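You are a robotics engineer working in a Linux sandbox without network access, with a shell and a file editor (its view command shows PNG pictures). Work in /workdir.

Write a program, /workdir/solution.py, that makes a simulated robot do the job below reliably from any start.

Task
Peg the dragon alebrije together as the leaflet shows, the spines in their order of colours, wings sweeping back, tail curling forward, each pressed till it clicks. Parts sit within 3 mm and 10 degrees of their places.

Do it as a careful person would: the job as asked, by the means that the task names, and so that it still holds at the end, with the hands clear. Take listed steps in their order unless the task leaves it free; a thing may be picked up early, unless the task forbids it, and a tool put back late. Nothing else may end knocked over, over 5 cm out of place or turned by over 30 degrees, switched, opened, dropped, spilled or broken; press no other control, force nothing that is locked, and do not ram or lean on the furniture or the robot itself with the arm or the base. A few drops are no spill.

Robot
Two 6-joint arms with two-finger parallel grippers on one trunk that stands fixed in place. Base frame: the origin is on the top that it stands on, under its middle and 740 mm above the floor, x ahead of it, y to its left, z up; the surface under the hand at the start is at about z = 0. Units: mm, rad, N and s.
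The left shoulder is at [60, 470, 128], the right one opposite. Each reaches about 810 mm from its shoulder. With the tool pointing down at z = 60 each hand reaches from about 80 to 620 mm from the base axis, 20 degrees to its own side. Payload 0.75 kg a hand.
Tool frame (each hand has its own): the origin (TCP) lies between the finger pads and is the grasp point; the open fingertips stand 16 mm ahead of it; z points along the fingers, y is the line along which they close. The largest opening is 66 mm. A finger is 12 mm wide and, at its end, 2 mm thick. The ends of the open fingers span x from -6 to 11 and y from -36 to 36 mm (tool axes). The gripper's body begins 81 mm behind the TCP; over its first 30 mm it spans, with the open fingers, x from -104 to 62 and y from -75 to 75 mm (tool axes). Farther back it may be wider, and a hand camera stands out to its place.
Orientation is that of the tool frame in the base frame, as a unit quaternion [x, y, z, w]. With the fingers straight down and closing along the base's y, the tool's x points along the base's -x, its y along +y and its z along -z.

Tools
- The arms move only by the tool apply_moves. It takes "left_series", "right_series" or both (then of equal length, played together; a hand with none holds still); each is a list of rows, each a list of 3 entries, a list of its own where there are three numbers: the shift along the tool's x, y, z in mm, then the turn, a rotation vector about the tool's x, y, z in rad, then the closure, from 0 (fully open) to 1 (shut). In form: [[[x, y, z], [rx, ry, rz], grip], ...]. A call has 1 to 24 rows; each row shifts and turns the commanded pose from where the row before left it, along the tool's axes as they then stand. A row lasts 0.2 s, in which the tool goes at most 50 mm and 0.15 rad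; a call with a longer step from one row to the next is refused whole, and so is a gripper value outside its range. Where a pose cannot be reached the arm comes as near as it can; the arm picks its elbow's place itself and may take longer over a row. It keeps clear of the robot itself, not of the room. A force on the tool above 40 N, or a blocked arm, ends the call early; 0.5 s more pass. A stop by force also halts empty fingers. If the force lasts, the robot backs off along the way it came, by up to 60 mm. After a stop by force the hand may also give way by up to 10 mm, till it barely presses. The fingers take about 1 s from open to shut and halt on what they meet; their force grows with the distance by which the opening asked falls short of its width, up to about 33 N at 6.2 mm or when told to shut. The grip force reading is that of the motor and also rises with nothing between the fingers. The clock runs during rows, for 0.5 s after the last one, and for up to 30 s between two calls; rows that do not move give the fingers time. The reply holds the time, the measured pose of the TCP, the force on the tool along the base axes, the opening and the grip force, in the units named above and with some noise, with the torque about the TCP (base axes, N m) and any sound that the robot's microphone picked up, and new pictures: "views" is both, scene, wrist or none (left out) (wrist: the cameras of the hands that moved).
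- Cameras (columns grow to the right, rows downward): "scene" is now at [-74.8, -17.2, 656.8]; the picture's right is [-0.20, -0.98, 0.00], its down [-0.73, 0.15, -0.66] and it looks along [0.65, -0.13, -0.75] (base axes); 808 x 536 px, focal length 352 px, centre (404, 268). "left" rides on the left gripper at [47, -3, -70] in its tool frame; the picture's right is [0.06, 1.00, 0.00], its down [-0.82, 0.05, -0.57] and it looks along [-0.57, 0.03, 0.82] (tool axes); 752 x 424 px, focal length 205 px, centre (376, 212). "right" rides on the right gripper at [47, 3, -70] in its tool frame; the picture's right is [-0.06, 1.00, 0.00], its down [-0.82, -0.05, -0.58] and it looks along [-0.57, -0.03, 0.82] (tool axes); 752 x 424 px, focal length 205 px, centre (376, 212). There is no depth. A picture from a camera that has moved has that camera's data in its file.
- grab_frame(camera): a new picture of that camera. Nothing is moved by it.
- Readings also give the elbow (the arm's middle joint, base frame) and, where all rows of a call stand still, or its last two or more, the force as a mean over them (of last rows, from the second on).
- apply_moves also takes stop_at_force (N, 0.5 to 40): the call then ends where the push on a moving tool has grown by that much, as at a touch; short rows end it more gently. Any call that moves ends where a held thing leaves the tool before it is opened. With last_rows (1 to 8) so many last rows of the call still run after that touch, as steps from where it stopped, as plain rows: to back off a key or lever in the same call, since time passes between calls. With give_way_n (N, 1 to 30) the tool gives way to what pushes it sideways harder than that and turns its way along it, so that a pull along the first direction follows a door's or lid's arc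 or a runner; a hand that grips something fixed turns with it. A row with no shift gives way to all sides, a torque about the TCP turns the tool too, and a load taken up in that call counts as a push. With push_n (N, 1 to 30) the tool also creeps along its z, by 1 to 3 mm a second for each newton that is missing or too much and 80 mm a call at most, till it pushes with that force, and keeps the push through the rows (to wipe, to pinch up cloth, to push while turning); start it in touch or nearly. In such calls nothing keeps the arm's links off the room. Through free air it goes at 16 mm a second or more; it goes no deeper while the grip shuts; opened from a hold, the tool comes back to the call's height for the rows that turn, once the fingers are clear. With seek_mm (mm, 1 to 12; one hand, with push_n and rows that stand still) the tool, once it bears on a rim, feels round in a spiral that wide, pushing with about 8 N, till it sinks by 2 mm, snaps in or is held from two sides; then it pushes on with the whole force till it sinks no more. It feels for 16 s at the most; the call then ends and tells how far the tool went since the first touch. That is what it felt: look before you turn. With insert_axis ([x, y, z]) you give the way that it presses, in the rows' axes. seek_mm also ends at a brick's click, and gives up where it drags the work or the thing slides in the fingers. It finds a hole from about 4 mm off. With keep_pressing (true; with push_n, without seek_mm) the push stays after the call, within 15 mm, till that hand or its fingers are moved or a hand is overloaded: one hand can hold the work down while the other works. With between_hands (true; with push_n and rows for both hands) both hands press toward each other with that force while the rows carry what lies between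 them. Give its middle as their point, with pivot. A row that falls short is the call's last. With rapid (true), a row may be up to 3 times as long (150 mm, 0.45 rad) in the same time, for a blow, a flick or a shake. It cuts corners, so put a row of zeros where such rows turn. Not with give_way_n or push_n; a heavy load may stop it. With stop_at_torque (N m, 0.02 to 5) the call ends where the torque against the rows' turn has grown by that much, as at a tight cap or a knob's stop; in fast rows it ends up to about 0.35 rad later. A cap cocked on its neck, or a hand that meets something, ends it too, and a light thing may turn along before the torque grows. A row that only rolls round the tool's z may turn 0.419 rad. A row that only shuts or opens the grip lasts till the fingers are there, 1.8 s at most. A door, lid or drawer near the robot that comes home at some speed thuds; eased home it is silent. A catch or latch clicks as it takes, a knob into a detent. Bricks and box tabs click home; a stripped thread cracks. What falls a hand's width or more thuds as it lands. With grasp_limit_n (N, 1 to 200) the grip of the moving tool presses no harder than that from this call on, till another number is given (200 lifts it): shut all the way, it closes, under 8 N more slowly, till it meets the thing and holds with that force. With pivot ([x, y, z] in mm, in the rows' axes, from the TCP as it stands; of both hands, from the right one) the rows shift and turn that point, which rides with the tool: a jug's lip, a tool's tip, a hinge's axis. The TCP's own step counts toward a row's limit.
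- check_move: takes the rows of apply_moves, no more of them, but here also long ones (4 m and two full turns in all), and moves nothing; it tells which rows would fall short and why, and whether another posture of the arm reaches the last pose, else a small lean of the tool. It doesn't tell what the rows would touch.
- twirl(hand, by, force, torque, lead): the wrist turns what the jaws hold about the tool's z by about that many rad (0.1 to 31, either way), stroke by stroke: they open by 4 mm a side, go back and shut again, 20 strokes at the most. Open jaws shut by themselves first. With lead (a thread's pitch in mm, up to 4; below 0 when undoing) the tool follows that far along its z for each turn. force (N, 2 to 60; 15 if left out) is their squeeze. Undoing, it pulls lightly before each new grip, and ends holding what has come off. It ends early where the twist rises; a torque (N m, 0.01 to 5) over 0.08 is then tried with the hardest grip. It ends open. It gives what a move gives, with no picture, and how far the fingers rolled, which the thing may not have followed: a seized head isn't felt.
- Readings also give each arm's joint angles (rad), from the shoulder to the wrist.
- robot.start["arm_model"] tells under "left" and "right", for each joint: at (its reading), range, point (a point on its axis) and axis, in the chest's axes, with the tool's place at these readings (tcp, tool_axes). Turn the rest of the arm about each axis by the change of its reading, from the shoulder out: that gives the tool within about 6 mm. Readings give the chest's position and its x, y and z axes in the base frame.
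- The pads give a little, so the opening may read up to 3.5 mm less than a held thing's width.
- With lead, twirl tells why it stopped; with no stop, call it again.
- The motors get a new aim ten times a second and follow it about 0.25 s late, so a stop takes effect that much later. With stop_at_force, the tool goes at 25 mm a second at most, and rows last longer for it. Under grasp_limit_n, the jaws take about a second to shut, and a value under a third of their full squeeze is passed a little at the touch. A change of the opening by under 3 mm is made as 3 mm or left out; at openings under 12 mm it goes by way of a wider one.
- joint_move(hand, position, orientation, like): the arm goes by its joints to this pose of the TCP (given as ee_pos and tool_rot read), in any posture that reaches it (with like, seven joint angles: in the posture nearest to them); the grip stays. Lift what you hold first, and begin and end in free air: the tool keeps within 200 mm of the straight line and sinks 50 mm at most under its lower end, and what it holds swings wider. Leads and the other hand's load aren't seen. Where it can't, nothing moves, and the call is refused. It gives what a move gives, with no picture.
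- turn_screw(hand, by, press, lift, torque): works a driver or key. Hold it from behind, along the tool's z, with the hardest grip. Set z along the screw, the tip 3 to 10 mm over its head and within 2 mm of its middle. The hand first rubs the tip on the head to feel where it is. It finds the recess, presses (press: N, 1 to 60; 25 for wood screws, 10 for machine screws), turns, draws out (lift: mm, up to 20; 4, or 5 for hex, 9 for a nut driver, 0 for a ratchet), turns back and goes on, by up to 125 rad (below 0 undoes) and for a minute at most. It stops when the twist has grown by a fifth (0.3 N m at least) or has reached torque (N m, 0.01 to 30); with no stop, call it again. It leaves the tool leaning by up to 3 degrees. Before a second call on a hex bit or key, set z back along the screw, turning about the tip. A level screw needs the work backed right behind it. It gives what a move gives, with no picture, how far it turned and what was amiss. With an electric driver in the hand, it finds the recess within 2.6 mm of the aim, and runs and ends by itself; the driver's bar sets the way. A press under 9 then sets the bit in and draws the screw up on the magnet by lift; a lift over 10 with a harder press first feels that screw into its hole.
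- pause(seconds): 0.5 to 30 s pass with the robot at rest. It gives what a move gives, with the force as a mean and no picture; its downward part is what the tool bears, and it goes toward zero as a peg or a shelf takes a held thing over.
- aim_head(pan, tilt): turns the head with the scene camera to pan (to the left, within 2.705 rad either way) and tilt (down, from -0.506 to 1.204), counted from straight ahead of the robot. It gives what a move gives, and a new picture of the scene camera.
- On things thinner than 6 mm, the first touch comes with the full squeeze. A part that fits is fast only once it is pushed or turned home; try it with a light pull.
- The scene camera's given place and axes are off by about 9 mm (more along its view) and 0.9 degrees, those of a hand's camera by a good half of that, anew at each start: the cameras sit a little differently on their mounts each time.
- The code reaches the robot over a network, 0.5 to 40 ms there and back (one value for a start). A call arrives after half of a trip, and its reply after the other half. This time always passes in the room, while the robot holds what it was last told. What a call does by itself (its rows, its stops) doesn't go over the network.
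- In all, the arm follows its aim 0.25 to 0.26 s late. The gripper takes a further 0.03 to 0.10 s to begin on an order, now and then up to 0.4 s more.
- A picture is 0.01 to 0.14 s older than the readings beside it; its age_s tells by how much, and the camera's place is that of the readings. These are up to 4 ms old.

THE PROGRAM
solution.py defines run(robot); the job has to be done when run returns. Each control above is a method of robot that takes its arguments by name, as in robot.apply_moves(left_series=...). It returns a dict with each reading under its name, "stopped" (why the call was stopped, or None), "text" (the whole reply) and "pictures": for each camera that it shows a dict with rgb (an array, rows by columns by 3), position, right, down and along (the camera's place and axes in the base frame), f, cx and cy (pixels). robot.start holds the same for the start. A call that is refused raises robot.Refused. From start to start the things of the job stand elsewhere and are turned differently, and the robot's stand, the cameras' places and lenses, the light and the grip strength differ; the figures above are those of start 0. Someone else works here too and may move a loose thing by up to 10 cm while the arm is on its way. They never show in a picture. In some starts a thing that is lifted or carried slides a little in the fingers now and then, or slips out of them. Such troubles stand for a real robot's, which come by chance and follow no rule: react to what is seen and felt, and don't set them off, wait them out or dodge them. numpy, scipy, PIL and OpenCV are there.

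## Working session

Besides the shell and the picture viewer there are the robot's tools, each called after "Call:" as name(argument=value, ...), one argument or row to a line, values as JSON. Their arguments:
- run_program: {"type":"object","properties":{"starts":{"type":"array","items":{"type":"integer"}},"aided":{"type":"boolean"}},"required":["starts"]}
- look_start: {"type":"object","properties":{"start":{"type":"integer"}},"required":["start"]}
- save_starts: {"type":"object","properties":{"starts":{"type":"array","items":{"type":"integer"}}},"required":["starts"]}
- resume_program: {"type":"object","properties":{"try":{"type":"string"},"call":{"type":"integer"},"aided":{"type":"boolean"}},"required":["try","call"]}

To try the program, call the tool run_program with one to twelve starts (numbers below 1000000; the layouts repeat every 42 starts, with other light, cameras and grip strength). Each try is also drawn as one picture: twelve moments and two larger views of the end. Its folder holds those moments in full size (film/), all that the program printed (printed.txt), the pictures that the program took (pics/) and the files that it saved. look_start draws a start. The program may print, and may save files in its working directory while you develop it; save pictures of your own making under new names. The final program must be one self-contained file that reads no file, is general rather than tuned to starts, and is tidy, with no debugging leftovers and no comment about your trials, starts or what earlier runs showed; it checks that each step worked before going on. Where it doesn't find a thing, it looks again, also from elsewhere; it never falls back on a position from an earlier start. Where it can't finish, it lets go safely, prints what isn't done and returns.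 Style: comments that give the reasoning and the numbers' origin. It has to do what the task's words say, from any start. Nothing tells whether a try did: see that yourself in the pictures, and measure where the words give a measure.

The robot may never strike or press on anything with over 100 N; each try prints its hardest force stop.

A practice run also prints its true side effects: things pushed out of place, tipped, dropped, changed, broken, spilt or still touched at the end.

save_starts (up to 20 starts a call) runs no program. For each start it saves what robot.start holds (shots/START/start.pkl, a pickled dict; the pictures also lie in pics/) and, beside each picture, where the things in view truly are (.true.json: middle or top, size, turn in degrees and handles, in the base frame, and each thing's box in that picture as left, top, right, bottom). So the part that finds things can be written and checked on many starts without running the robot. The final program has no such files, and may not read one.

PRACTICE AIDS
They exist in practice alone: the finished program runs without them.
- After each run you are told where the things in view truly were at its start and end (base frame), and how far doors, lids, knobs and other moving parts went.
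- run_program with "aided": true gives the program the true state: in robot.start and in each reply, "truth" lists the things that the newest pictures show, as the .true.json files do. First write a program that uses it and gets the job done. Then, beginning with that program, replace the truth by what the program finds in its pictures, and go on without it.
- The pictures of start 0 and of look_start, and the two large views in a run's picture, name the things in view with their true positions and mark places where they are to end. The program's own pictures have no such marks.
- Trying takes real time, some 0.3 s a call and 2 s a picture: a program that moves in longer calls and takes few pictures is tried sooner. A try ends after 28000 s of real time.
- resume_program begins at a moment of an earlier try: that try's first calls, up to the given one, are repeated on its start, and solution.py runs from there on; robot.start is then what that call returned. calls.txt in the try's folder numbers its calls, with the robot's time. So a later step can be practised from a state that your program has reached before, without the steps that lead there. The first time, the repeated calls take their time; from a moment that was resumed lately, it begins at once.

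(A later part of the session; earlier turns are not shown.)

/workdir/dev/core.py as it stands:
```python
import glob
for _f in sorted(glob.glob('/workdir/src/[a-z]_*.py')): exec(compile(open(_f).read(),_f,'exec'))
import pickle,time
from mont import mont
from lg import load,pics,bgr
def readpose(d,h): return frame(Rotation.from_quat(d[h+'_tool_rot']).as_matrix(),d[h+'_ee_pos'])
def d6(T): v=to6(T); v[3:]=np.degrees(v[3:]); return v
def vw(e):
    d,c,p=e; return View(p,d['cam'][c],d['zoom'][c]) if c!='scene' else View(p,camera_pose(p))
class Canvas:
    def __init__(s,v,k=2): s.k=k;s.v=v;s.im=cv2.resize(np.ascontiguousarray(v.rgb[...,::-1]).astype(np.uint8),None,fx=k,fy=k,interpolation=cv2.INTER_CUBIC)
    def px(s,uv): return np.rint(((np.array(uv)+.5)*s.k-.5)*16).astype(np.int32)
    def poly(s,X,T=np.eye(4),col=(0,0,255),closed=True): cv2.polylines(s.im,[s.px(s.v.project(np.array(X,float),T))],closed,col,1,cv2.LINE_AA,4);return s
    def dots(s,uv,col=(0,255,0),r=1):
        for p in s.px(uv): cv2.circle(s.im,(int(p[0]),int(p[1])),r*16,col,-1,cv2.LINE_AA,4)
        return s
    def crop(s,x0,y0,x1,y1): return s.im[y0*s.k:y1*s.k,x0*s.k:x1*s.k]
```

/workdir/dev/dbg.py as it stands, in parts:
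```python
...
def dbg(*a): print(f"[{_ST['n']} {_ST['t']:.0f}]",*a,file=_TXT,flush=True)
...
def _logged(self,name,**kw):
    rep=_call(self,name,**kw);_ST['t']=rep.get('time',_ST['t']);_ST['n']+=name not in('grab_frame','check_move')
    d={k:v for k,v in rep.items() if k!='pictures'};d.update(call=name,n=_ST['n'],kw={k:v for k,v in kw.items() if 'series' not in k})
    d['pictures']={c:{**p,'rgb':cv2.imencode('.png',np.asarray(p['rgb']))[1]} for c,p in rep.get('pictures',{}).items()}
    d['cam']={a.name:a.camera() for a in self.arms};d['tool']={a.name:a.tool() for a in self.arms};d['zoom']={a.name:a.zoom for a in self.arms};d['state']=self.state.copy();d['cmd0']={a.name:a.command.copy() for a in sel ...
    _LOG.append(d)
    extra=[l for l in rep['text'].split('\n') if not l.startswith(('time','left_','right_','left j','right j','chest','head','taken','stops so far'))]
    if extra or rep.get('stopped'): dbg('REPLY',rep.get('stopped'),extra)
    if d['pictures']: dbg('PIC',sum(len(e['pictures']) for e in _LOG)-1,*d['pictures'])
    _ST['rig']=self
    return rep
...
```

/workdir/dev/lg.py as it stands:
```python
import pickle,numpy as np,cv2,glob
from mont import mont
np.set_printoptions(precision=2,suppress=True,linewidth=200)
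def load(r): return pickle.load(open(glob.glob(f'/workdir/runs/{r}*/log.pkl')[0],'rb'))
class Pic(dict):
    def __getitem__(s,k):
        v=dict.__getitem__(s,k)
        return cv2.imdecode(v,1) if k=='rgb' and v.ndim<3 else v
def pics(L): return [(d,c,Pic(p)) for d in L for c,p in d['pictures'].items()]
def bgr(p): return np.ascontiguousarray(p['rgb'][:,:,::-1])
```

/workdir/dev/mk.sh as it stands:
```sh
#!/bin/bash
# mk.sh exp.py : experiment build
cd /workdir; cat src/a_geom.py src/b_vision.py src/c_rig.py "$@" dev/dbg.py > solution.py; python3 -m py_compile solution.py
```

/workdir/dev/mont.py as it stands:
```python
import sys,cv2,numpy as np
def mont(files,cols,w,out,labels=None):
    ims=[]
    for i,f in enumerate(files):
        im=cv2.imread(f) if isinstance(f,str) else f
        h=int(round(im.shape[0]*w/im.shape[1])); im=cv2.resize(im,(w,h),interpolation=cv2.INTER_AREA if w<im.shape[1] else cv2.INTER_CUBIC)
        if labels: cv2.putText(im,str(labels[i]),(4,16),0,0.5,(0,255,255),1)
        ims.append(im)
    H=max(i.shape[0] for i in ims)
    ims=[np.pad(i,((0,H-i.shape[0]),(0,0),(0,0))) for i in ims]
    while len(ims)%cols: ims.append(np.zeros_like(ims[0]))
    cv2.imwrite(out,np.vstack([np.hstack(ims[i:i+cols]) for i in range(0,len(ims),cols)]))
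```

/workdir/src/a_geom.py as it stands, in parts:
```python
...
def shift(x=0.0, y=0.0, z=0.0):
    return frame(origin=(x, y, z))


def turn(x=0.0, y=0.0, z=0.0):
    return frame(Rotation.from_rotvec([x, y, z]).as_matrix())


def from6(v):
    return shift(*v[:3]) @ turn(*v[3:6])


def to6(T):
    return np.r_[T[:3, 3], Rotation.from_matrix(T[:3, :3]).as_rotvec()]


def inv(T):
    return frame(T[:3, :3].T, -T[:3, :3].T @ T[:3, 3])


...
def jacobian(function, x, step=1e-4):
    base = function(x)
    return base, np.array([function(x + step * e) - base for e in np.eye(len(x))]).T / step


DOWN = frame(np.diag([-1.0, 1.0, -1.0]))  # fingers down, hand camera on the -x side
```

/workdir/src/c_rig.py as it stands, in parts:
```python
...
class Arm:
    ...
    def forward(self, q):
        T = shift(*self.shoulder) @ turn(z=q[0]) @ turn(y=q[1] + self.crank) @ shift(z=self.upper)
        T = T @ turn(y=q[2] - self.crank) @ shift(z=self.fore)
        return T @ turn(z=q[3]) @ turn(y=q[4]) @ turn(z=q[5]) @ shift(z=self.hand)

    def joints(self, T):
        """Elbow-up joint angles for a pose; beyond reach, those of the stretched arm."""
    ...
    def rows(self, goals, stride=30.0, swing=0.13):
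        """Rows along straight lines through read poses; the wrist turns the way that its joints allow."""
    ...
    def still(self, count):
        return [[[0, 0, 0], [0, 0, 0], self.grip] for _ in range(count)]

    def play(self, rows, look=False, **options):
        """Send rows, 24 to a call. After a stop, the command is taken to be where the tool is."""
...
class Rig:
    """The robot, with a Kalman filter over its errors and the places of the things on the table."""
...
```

```bash
cd /workdir
python3 - <<'E'
s=open('dev/dbg.py').read()
s=s.replace("'stops so far'))]","'stops so far','hardest'))]")
open('dev/dbg.py','w').write(s)
E
cd dev; cat > lag2.py <<'E'
from core import *
import sys
class Rb: pass
rb=Rb();rb.start=pickle.load(open('/workdir/shots/6/start.pkl','rb'));rig=Rig(rb);h=sys.argv[2];A=getattr(rig,h)
L=load(sys.argv[1]);rows=[]
for d in L:
    if h+'_series' not in d['rows']: continue
    c=d['cmd0'][h]
    for r in d['rows'][h+'_series']: c=c@from6(r[0]+r[1])
    rows.append((d['n'],A.joints(readpose(d,h)),A.joints(c),d[h+'_force'],len(d['rows'][h+'_series']),c[:3,3]-d['cmd0'][h][:3,3],readpose(d,h)[:3,3]))
I=lambda v:' '.join('%4d'%round(x*1e3) for x in v[[0,1,2,4]])
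for a,b in zip(rows,rows[1:]):
    if int(sys.argv[3])<=b[0]<=int(sys.argv[4]): print(b[0],'n%-2d'%b[4],'dc',I(b[2]-a[2]),'| dq',I(b[1]-a[1]),'| lag',I(b[2]-b[1]),'|',b[5].round(1),(b[6]-a[6]).round(1),np.round(b[3]))
E
python3 lag2.py 016 left 153 176 | sed 's/\[ */[/g' | head -c 5000
```

```text
153 n5  dc    0   -5  102  -97 | dq   -1    0   73  -84 | lag    3  -12   15  -10 | [0.    0.1 -28. ] [0.6  -2.8 -22. ] [4. -14.   3.]
154 n1  dc    0    0    0    0 | dq    0    0    0    0 | lag    3  -12   15  -10 | [0. 0. 0.] [0. 0. 0.] [4. -13.   3.]
155 n1  dc    3   -7   12  -11 | dq    1   -1    6   -9 | lag    5  -18   20  -12 | [0.1  0.3 -0. ] [0.3 -0.5 -1.4] [4. -14.   3.]
156 n6  dc    3   -1   36  -35 | dq    0    0   40  -34 | lag    8  -19   17  -13 | [1.3   1.1 -10.2] [-0.7   1.5 -12.1] [4. -17.   2.]
157 n4  dc    4    0   21  -20 | dq    4   -3   30  -25 | lag    8  -17    7   -8 | [1.7  0.9 -6.2] [1.7  2.1 -7.7] [5. -17.   2.]
158 n3  dc   -4    6    2   -8 | dq    0   -1    1   -2 | lag    4  -11    8  -14 | [-1.5 -1.6 -3.4] [0.1 -0.2  0.1] [1. -2. -2.]
159 n4  dc   -1    6   12  -18 | dq    0    1    0  -17 | lag    3   -5   21  -14 | [-0.1 -0.9 -6.6] [0.9 -3.3 -0.3] [2. -5.  2.]
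160 n5  dc    0    1   26  -27 | dq    1    0   27  -29 | lag    2   -5   19  -12 | [-0.4  0.6 -8.1] [0.1  0.4 -8.1] [1. -7.  3.]
161 n2  dc    0    1    5   -6 | dq    0   -1    8   -5 | lag    3   -3   16  -13 | [-0.  0. -2.] [-0.4  0.8 -2. ] [2. -9.  3.]
162 n2  dc    0    1    5   -6 | dq    0   -6   11   -9 | lag    3    4   10   -9 | [-0.  0. -2.] [-0.3  0.7 -0.4] [4. -11.   3.]
163 n2  dc    0    1    5   -6 | dq    0   -1    2   -1 | lag    2    6   13  -14 | [-0.  0. -2.] [0.   0.2 -0.3] [0. -1.  6.]
165 n7  dc    0  -10  -64   74 | dq    0   -2  -42   60 | lag    3   -2   -9    0 | [0.1 -0.  24. ] [-0.6  2.2 13.2] [-2.  6. -4.]
166 n2  dc   -5    4 -155  157 | dq    0   -3 -140  149 | lag   -2    4  -23    7 | [-1.4  0.3 44.4] [-0.9  1.4 43.4] [-1.  7. -5.]
167 n5  dc    0   -4  100  -96 | dq   -3    4   54  -73 | lag    0   -4   23  -16 | [0.1  -0.  -28. ] [0.3  -4.6 -18.2] [3. -6.  4.]
168 n1  dc    0    0    0    0 | dq    0    0    1   -1 | lag    0   -4   22  -15 | [0. 0. 0.] [0.   0.1 -0.2] [2. -6.  4.]
169 n9  dc    6   -1   61  -59 | dq    1   -1   72  -65 | lag    6   -4   11  -10 | [2.7   2.  -17.6] [-0.1   2.2 -21.1] [2. -10.   3.]
170 n3  dc    2    5    7  -12 | dq    4   -1    7  -12 | lag    4    2   10  -10 | [1.4 -0.5 -4.6] [2.2 -0.2 -1.4] [2. -7.  4.]
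171 n5  dc   -5    2   23  -26 | dq    0    3   18  -23 | lag   -1    2   15  -12 | [-2.3 -0.5 -8.1] [0.1 -0.5 -6.8] [2. -6.  3.]
172 n3  dc   -1    0   14  -14 | dq    0    0   14  -13 | lag   -2    2   15  -14 | [-0.8  0.2 -4.3] [-0.3  0.7 -4.4] [1. -2.  3.]
173 n2  dc   -1    2    3   -5 | dq    0    1    1   -6 | lag   -3    3   17  -13 | [-0.6 -0.4 -1.9] [0.3 -0.9 -0.8] [2. -4.  3.]
174 n2  dc    0    1    5   -6 | dq    0   -1   10   -9 | lag   -3    5   12  -10 | [-0.  0. -2.] [-0.2  0.5 -2.5] [2. -5.  3.]
175 n2  dc    0    1    5   -6 | dq    0    1    1   -2 | lag   -3    4   16  -14 | [-0.  0. -2.] [0.1 -0.2 -1. ] [2. -7.  8.]
176 n2  dc    0    1    5   -6 | dq    0   -2    3   -3 | lag   -3    7   18  -17 | [-0.  0. -2.] [0. 0. 0.] [3. -10.  11.]
```

```bash
cd /workdir; cat > dev/e3.py <<'E'
def run(robot):
    rig=Rig(robot);L,R=rig.arms
    top=shift(230,40,215)@turn(z=0.3)@DOWN
    R.play(R.rows([shift(260,-330,250)@DOWN]))
    L.play(L.rows([shift(z=30)@top,top])+L.still(2))
    def go(*steps):
        rows=[];c=L.command
        for j,a in steps:
            e=np.zeros(6);e[j]=a*1e-3;q=L.joints(c);g=L.forward(q+e)@inv(L.forward(q))@c
            v=to6(inv(c)@g);v[:3]=v[:3].round(1);rows.append([v[:3].tolist(),v[3:].tolist(),0.0]);c=c@from6(v)
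        L.play(rows)
    for j,big in((0,20),(1,45),(2,50),(3,30),(4,35)):
        q=L.joints(L.read);p0=L.read[:3,3].copy();c0=L.joints(L.command)[j];l0=c0-q[j]
        J=jacobian(lambda a:L.forward(a)[:3,3],q)[1][:,j];side=[]
        def lag():
            d=L.read[:3,3]-p0;a=d@J/(J@J);side.append(np.linalg.norm(d-a*J))
            return round(1e3*(l0+L.joints(L.command)[j]-c0-a),1)
        o=[]
        for k in range(14): go((j,big/12));o.append(lag())
        dbg(j,'small +',*o);o=[]
        for k in range(20): go((j,-big/12));o.append(lag())
        dbg(j,'small -',*o);o=[];u=[]
        for k in range(7): go((j,big));o.append(lag());go((j,-big));u.append(lag())
        dbg(j,'big +',*o,'-',*u);o=[]
        for k in range(7): go((j,-big),(j,0),(j,big+.3*k));o.append(lag())
        dbg(j,'loop +',*o,'side %.1f'%max(side))
E
dev/mk.sh dev/e3.py
```

```text
(no output)
```

Call:
run_program(
  starts=[3],
  aided=true,
)

```text
start 3: the program ran to its end; ended at 221 s after 277 calls; force stops 0; side effects: none; picture: runs/017_start3/film.png
truly, at the start (base frame, mm): dragon body middle [241.0, -11.0, 62.0], turned -166.0 degrees; red spine middle [277.0, 299.0, 28.0], turned -76.0 degrees; orange spine middle [225.0, 260.0, 31.0], turned -76.0 degrees; yellow spine middle [301.0, 202.0, 34.0], turned -76.0 degrees; green spine middle [249.0, 163.0, 35.0], turned -76.0 degrees; blue spine middle [212.0, 308.0, 34.0], turned -76.0 degrees; purple spine middle [289.0, 250.0, 31.0], turned -76.0 degrees; pink spine middle [237.0, 211.0, 28.0], turned -76.0 degrees; white horn middle [209.0, -376.0, 34.0], turned -59.0 degrees; yellow ear middle [158.0, -291.0, 39.0], turned -59.0 degrees; orange wing middle [208.0, -298.0, 56.0], turned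 -59.0 degrees; white horn middle [235.0, -419.0, 34.0], turned -59.0 degrees; yellow ear middle [183.0, -334.0, 39.0], turned -59.0 degrees; orange wing middle [243.0, -277.0, 56.0], turned -59.0 degrees; green tail middle [287.0, -379.0, 63.0], turned -59.0 degrees; spine drying board middle [260.0, 243.0, 9.0], turned -76.0 degrees
truly, at the end (base frame, mm): dragon body middle [241.0, -11.0, 62.0], turned -166.0 degrees; red spine middle [277.0, 299.0, 28.0], turned -76.0 degrees; orange spine middle [225.0, 260.0, 31.0], turned -76.0 degrees; yellow spine middle [301.0, 202.0, 34.0], turned -76.0 degrees; green spine middle [249.0, 163.0, 35.0], turned -76.0 degrees; blue spine middle [212.0, 308.0, 34.0], turned -76.0 degrees; purple spine middle [289.0, 250.0, 31.0], turned -76.0 degrees; pink spine middle [237.0, 211.0, 28.0], turned -76.0 degrees; white horn middle [209.0, -376.0, 34.0], turned -59.0 degrees; yellow ear middle [158.0, -291.0, 39.0], turned -59.0 degrees; orange wing middle [208.0, -298.0, 56.0], turned -59.0 degrees; white horn middle [235.0, -419.0, 34.0], turned -59.0 degrees; yellow ear middle [183.0, -334.0, 39.0], turned -59.0 degrees; orange wing middle [243.0, -277.0, 56.0], turned -59.0 degrees; green tail middle [287.0, -379.0, 63.0], turned -59.0 degrees; wing drying board middle [226.0, -337.0, 9.0], turned -59.0 degrees
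```

```bash
cd /workdir; sed 's/  */ /g' runs/017_start3/dbg.txt | cut -c1-200 | head -c 4000
```

```text
[16 14] 0 small + 6.1 7.5 5.5 3.5 3.6 2.5 3.3 1.5 2.7 1.8 3.2 2.8 2.3 2.1
[36 29] 0 small - 0.3 -1.3 -0.1 -1.4 -1.9 -3.3 -1.8 -3.3 -3.2 -4.0 -4.4 -3.1 -1.5 -3.0 -3.9 -5.2 -4.1 -2.2 -2.7 -4.5
[50 39] 0 big + 3.0 4.3 0.0 1.6 -3.9 -1.9 2.4 - -2.9 -1.6 -1.5 -2.5 -4.0 -2.4 -1.0
[57 47] 0 loop + 7.4 4.2 1.3 4.1 3.7 3.5 1.1 side 3.8
[71 58] 1 small + 1.6 5.0 7.4 9.9 9.6 5.4 7.9 10.6 8.5 8.2 11.6 7.1 7.7 8.6
[91 72] 1 small - 4.7 3.1 -0.3 -3.2 -5.9 -10.1 -13.7 -16.6 -16.3 -19.5 -22.3 -23.1 -19.9 -17.2 -20.6 -14.9 -18.2 -19.3 -13.0 -16.4
[105 83] 1 big + 7.2 11.0 10.3 8.3 10.4 5.5 7.8 - -21.0 -9.3 -19.5 -21.7 -20.4 -22.9 -22.9
[112 91] 1 loop + 6.3 6.7 14.5 9.2 9.5 11.5 8.7 side 2.1
[126 101] 2 small + -25.6 -21.5 -17.6 -20.5 -16.6 -13.5 -16.9 -14.2 -18.2 -17.3 -22.3 -19.4 -16.3 -19.6
[146 116] 2 small - -23.5 -27.9 -27.0 -29.0 -29.7 -33.0 -28.2 -31.2 -26.0 -27.4 -26.4 -26.1 -26.1 -24.8 -27.5 -31.1 -30.6 -30.9 -31.3 -32.6
[160 127] 2 big + -18.8 -23.2 -26.8 -18.5 -18.5 -15.9 -14.8 - -37.9 -43.8 -48.7 -41.4 -34.9 -34.7 -27.2
[167 135] 2 loop + 0.8 -18.2 -24.7 -9.1 -24.6 -33.4 -21.6 side 6.8
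[181 145] 3 small + -5.8 -3.3 -5.8 -3.7 -2.1 -4.5 -7.1 -4.8 -9.5 -7.5 -10.9 -8.8 -6.3 -10.6
[201 160] 3 small - -13.3 -15.5 -17.9 -16.9 -19.4 -13.8 -15.5 -18.0 -14.8 -17.4 -12.3 -14.6 -17.1 -19.1 -14.7 -17.0 -20.0 -14.3 -16.5 -18.4
[215 170] 3 big + -5.0 -5.1 -6.4 -8.7 -7.6 -9.0 -7.6 - -21.4 -20.1 -18.8 -19.0 -17.1 -18.0 -20.2
[222 178] 3 loop + -9.9 -8.6 -12.2 -12.3 -8.8 -10.3 -12.4 side 2.1
[236 188] 4 small + -0.4 2.5 5.4 -0.3 2.8 5.4 -0.2 2.7 5.6 -5.1 -2.8 0.5 3.4 2.3
[256 203] 4 small - -2.8 -5.8 -6.0 -4.4 -1.6 -4.5 -3.3 -5.7 -1.5 -4.4 -0.5 -3.4 0.5 -2.4 1.2 -1.2 0.3 -1.0 -3.9 -3.4
[270 213] 4 big + 9.0 7.1 11.1 9.1 4.3 9.0 7.8 - -10.4 -9.9 0.6 -0.0 1.3 -3.5 -12.8
[277 221] 4 loop + 2.3 3.0 0.9 0.3 2.9 11.5 7.4 side 2.8
```

```bash
cd /workdir/dev; cat > lag3.py <<'E'
from core import *
import sys
class Rb: pass
rb=Rb();rb.start=pickle.load(open('/workdir/shots/3/start.pkl','rb'));rig=Rig(rb);h=sys.argv[2];A=getattr(rig,h)
L=load(sys.argv[1]);I=lambda v:' '.join('%3d'%round(x*1e3) for x in v)
for d in L:
    if h+'_series' not in d['rows'] or not any(a<=d['n']<=b for a,b in eval(sys.argv[3])): continue
    c=d['cmd0'][h]
    for r in d['rows'][h+'_series']: c=c@from6(r[0]+r[1])
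    T=readpose(d,h);print(d['n'],'lag',I(A.joints(c)-A.joints(T)),'| pos',(c[:3,3]-T[:3,3]).round(1),'rot',I(to6(c@inv(T))[3:]),'F',np.round(d[h+'_force']).astype(int))
E
python3 lag3.py 017 left '[(113,122),(147,167),(223,232)]' | sed 's/\[ */[/g' | head -c 5000
```

```text
113 lag   4  11 -13  -5   3   4 | pos [1.6 -2.2 -1.2] rot  -1   5  -1 F [-4 10 -5]
114 lag   4  11  -9  -5   3   4 | pos [1.3 -1.4 -2.4] rot   3   7  -1 F [-2  5 -2]
115 lag   3  11  -4  -5   3   4 | pos [0.9 -0.8 -3.6] rot   7   8  -1 F [-1  5 -1]
116 lag   3   4   2  -6  -4   4 | pos [0.7 -0.6 -2.3] rot   0   6  -1 F [-2  5 -2]
117 lag   3   4   6  -6  -4   4 | pos [0.4  0.1 -3.5] rot   3   8  -1 F [-1  3  1]
118 lag   3   4  10  -6  -5   3 | pos [0.1  0.3 -4.6] rot   5   9  -1 F [-2  6 -3]
119 lag   3   3   6  -5  -1   3 | pos [-0.   0.7 -3.1] rot   6   8  -1 F [2 -7  5]
120 lag   3   2  10  -6  -2   3 | pos [-0.1  1.2 -3.9] rot   7   9  -1 F [2 -4  4]
121 lag   3   4   3  -5   1   3 | pos [0.2  0.5 -2.8] rot   6   8  -1 F [2 -4  4]
122 lag   3   4   5  -6   0   3 | pos [-0.2  0.5 -3.1] rot   6   9  -1 F [2 -5  4]
147 lag   2  -4  10  -5  -2   2 | pos [-0.7  1.4 -1.3] rot   2   6  -1 F [2 -8  4]
148 lag   2  -4  -8  -7  -5   2 | pos [0.4 -1.9  4.2] rot -18   0  -1 F [-2  6 -5]
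149 lag   2  -3   4  -4  -2   3 | pos [-0.1  0.7  0.1] rot  -2   4  -1 F [3 -8  5]
150 lag   2  -2 -18  -5   0   2 | pos [0.9 -2.6  6.3] rot -20  -2  -1 F [-1  4 -4]
151 lag   2  -2  -2  -6   4   3 | pos [-0.4  0.5  1.6] rot  -2   6  -1 F [2 -4  2]
152 lag   4  -2 -24  -8   6   6 | pos [1.2 -2.4  8.4] rot -22  -1  -3 F [-1  3 -4]
153 lag   3  -2   6  -6   4   5 | pos [-0.6  2.  -0.8] rot   5   9  -3 F [2 -7  4]
154 lag   3  -3 -15  -9   2   5 | pos [0.4 -1.7  6.2] rot -19   2  -3 F [-2  5 -5]
155 lag   3  -4   8  -5   1   3 | pos [-0.4  2.  -0.7] rot   4   7  -1 F [2 -3  2]
156 lag   4  -3  -8  -8  -1   6 | pos [0.7 -1.2  3.9] rot -15   3  -3 F [-4  8 -4]
157 lag   3  -3   9  -6   2   3 | pos [-0.7  2.1 -1.5] rot   5   9  -1 F [2 -5  5]
158 lag   4  -4  -9  -8   1   4 | pos [0.6 -0.6  4.3] rot -13   3  -1 F [-2  8 -4]
159 lag   4  -4  12  -6   0   4 | pos [-0.5  2.4 -1.7] rot   5   9  -1 F [2 -5  5]
160 lag   3  -2  -1  -9  -3   3 | pos [0.1 -0.5  1.6] rot  -9   5  -1 F [-3  7 -4]
161 lag   3  -3  29  -5  -8   3 | pos [-1.   3.  -7.4] rot  14  11  -1 F [0 -1  4]
162 lag   3  -5  10  -7  -4   3 | pos [-0.4  1.3 -0.8] rot  -1   7  -1 F [1 -2  1]
163 lag   3  -4   0  -5   4   4 | pos [0.1 1.3 1.7] rot  -2   5  -1 F [3 -9  5]
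164 lag   3  -4  17  -5  -2   4 | pos [-0.4  2.7 -3.4] rot   8   9  -1 F [1 -4  4]
165 lag   3  -3  -1  -6   4   3 | pos [-0.2  1.   1.7] rot  -2   5  -1 F [2 -8  5]
166 lag   4  -4  -9  -6   7   5 | pos [0.8 0.5 4.7] rot  -8   3  -1 F [5 -12   5]
167 lag   6  -5   5  -6   1   6 | pos [0.8 1.9 0.5] rot  -1   6  -1 F [2 -4  2]
223 lag   3  -3   2  -4  -1   4 | pos [0.2 0.5 0.8] rot  -4   3  -2 F [-1  3 -2]
224 lag   3  -3   2  -4   2   4 | pos [0.  1.  0.8] rot  -1   4  -2 F [2 -3  1]
225 lag   3  -3   2  -4   4   4 | pos [-0.2  1.6  0.7] rot   2   5  -2 F [1 -2  2]
226 lag   2  -2   1  -6   0   3 | pos [-0.2  0.4  0.8] rot  -3   5  -2 F [-1  4 -3]
227 lag   2  -3   2  -6   3   3 | pos [-0.5  1.   0.7] rot  -1   6  -2 F [0 0 0]
228 lag   3  -3   2  -6   6   4 | pos [-0.6  1.5  0.7] rot   2   7  -2 F [2 -4  2]
229 lag   3  -4   3  -8  -2   4 | pos [-0.4  0.4  0.8] rot  -5   7  -2 F [-2  4 -2]
230 lag   3  -4   4  -8   1   4 | pos [-0.6  1.   0.7] rot  -2   8  -2 F [-2  3 -3]
231 lag   3  -4   4  -8   4   4 | pos [-0.8  1.5  0.7] rot   0   9  -2 F [2 -5  2]
232 lag   3  -3   5  -7  -7   4 | pos [0.1 -0.4  0.2] rot  -8   4  -2 F [-5 11 -6]
```

```bash
cd /workdir/dev; python3 lag3.py 011 right '[(0,150)]' | cut -c1-75| head -c 2000; echo; python3 lag3.py 016 left '[(1,13),(26,29),(35,38),(55,55),(69,69),(82,82),(95,95),(110,110),(124,124),(137,137),(153,153),(181,181),(214,214)]' | cut -c1-75 | head -c 3000; echo;  python3 lag3.py 017 left '[(2,2),(14,16),(37,57)]' | cut -c1-32 | head -c 3000
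```

```text
2 lag   0  -4   9  -2  -1  -5 | pos [-1.2 -1.5 -1.8] rot  -4   2   4 F [6 4
14 lag   8  35 -35   1   3  -7 | pos [ 1.9 14.3 -5.1] rot  -2   2  15 F [-2
15 lag   7  48 -61   3  17  -7 | pos [ 1.9 14.3 -5.1] rot  -2   4  15 F [-2
16 lag   3  25 -48   5   0 -18 | pos [ 1.5 11.5  4.7] rot  19  -8  20 F [ 5
17 lag   3  26 -51   5   2 -18 | pos [ 1.5 11.7  5.2] rot  19  -8  20 F [ 6
18 lag  39  37 -25  -7  -6  26 | pos [ 4.  12.4 -1.4] rot  -9   3  12 F [7 
19 lag  -2  59 -25   3 -19 -11 | pos [ 5.  12.6 -5.4] rot -13   8   8 F [0 
20 lag  -1  60 -26   1 -17  -9 | pos [ 5.  12.5 -5.3] rot -16   7   8 F [1 
21 lag  -9  50 -25   3 -15 -23 | pos [ 6.1 10.  -1.6] rot  -8   6  13 F [3 
22 lag  -8  51 -26   3 -14 -22 | pos [ 6.1 10.3 -1.3] rot  -8   6  13 F [2 
23 lag -137   7  -1  -3 -75 -129 | pos [ 5.7  9.7 -1.2] rot  -7   6  12 F [
24 lag -138  12  -2  -1 -76 -130 | pos [ 5.2  9.8 -1.5] rot -10   5  11 F [
25 lag   7  62 -62   4   7  -1 | pos [ 6.7 16.5 -0.8] rot  -4   7   8 F [-5
143 lag  11  55 -53   0   4   0 | pos [ 5.3 15.1 -1.3] rot  -5   3  11 F [ 
144 lag   7  65 -71   0  20  -2 | pos [ 4.8 13.3 -9.4] rot -12   7   9 F [1
145 lag   7  65 -72   0  21  -2 | pos [ 4.8 13.3 -9.1] rot -12   7   9 F [0
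146 lag   7  62 -71   0  22  -2 | pos [ 4.3 12.9 -8.4] rot -12   7   9 F [ 
147 lag   7  60 -67   0  20  -2 | pos [ 4.1 12.4 -8.7] rot -12   7   9 F [1
148 lag   7  60 -68   0  23  -2 | pos [ 4.  11.9 -8.3] rot -13   9   9 F [1
149 lag   7  61 -70   0  23  -2 | pos [ 4.2 12.5 -7.9] rot -12   7   9 F [0
150 lag   7  59 -68   0  22  -2 | pos [ 3.9 12.2 -7.8] rot -12   7   9 F [0

1 lag   1   3  -5   1   7   7 | pos [0.2 0.5 0.6] rot   4   4  -6 F [ 5 -4 
3 lag   0  13 -26  -4  11   6 | pos [ 0.6 -2.7  0.9] rot  -3   2  -7 F [-7 
4 lag   1  12 -22  -5   8   4 | pos [ 0.5 -2.6  0.7] rot  -5   4  -4 F [-5 
5 lag   2 -18   7 -11  -1  11 | pos [-1.9  1.6  6.9] rot -18  -2  -7 F [  7
6 lag   2 -17   5  -9   0   9 | pos [-1.5  1.6  7.2] rot -17  -3  -6 F [  7
7 lag  14  -4  11   4   0  13 | pos [ 0.7  4.9 -2.6] rot   8   3   2 F [ 5 
8 lag   3  13   0   0   0   7 | pos [ 0.6  0.4 -3.8] rot  10   9  -5 F [ 2 
9 lag   3  13  -1   0   1   6 | pos [ 0.8  0.4 -3.5] rot  10   9  -3 F [ 2 
10 lag   0  14 -10  -4   1   2 | pos [ 1.3 -2.7 -1.1] rot   1   5   0 F [-2
11 lag  -1  14 -11  -1   4  -1 | pos [ 1.  -2.4 -1.2] rot   5   6   0 F [-2
12 lag   6   1   2  -1   2  12 | pos [ 0.2  1.3 -0.9] rot   3  -1  -5 F [ 6
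13 lag   6   1   1  -3   4  15 | pos [ 0.   1.1 -0.7] rot   2   0  -7 F [ 6
26 lag   2   6  -6   3   6   6 | pos [0.9 0.1 0.2] rot   4   1  -7 F [ 4 -1
27 lag   3  15  -4  -3   5   9 | pos [ 0.5  0.4 -4.4] rot  12  10  -5 F [ 2
28 lag   3  15  -5  -3   7   9 | pos [ 0.5  0.3 -4. ] rot  12  10  -5 F [ 1
29 lag   5  13 -17  -6   6  12 | pos [ 2.6 -3.  -0.2] rot  -1   6  -5 F [-4
35 lag  -2 -14  -5   3   0  -1 | pos [ 1.  -2.5  6.1] rot -15 -12  -3 F [ 0
36 lag  -1  -8  -4  -5  -4   2 | pos [-0.6 -1.8  4.4] rot -17  -5  -2 F [ 0
37 lag   2  -1  10  -6  -7   6 | pos [-0.5  0.5 -2.6] rot   0   6  -4 F [ 2
38 lag   2  -1  10  -6  -7   6 | pos [-0.4  0.5 -2.4] rot   0   6  -4 F [ 2
55 lag   1   2  19  -6  -9   4 | pos [-1.2  1.6 -6.9] rot  10   9  -2 F [ 1
69 lag   1 -14  23  -4 -16   4 | pos [-0.8  1.6  0.2] rot  -8   2  -2 F [  
82 lag   3 -11  23  -7 -16   7 | pos [-0.1  1.7 -1.4] rot  -5   5  -3 F [  
95 lag   1 -15   0  -3   0   1 | pos [0.  0.4 7.5] rot -15  -1   1 F [  5 -
110 lag   1   9 -22  -2  11  -3 | pos [ 0.7 -2.1  2.1] rot  -3   1   3 F [-
124 lag   2  -3  19  -5 -14   4 | pos [-0.2  1.1 -4.3] rot   1   5  -2 F [ 
137 lag   4  -2   4  -6  -3   8 | pos [0.8 0.5 0. ] rot  -3   5  -4 F [  4 
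153 lag   3 -12  15  -6 -10   4 | pos [-0.1  1.3  1.6] rot  -8   4  -1 F [ 
181 lag   2   0  17  -6 -14   7 | pos [-0.1  0.6 -5.4] rot   1   6  -4 F [ 

2 lag   4  -4  -2  -5   3   1 | 
14 lag   2  -5   0  -3   0   3 |
15 lag   2  -5   1  -3  -1   3 |
16 lag   1  -4  -2  -3   0   3 |
37 lag   2   0  -3  -2   2   1 |
38 lag  -3  -1  -2  -5   0   4 |
39 lag   4  -2   0  -3  -3   3 |
40 lag  -2  -2   2  -3  -5   3 |
41 lag   0  -2   1  -4  -1   3 |
42 lag  -2  -2   2  -4  -1   1 |
43 lag   1  -1   1  -4  -1   2 |
44 lag  -3  -3   2  -3  -5   2 |
45 lag  -4   0   3  -4  -4  -1 |
46 lag  -4  -1   5  -4  -5   0 |
47 lag  -2  -1   4  -4  -5  -3 |
48 lag  -2  -2   6  -6  -5  -1 |
49 lag   2  -2   7  -4  -6  -3 |
50 lag  -1  -3   9  -4  -7   1 |
51 lag   7  -4  -3  -3   1   3 |
52 lag   4  -3   0  -4  -4   4 |
53 lag   2  -2  -1  -5  -1  -1 |
54 lag   4  -2  -2  -5   0   1 |
55 lag   3  -3   0  -4  -4   3 |
56 lag   3  -3   0  -4   2   0 |
57 lag   1  -2  -1  -5   0  -1 |
```

```bash
cd /workdir; ls; wc -l src/* dev/*
```

```text
__pycache__
dev
pics
runs
shots
solution.py
src
start0
tmp
   60 src/a_geom.py
  342 src/b_vision.py
  217 src/c_rig.py
   13 dev/col1.py
   17 dev/core.py
   25 dev/dbg.py
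   27 dev/e1.py
   45 dev/e2.py
   26 dev/e3.py
   26 dev/e4.py
   53 dev/e_common.py
   63 dev/fing1.py
   12 dev/fitshape.py
   15 dev/hyst.py
   42 dev/kin1.py
   21 dev/kin2.py
   23 dev/lag1.py
   13 dev/lag2.py
   10 dev/lag3.py
   10 dev/lg.py
    3 dev/mk.sh
   12 dev/mont.py
   17 dev/rel.py
   28 dev/sfm1.py
   58 dev/sfm2.py
   57 dev/sfm3.py
    6 dev/sh.py
   41 dev/sweep.py
   25 dev/t1.py
   10 dev/t2.py
   17 dev/tab.py
   28 dev/x1.py
   32 dev/x2.py
   19 dev/x3.py
   70 dev/x_base.py
 1483 total
```

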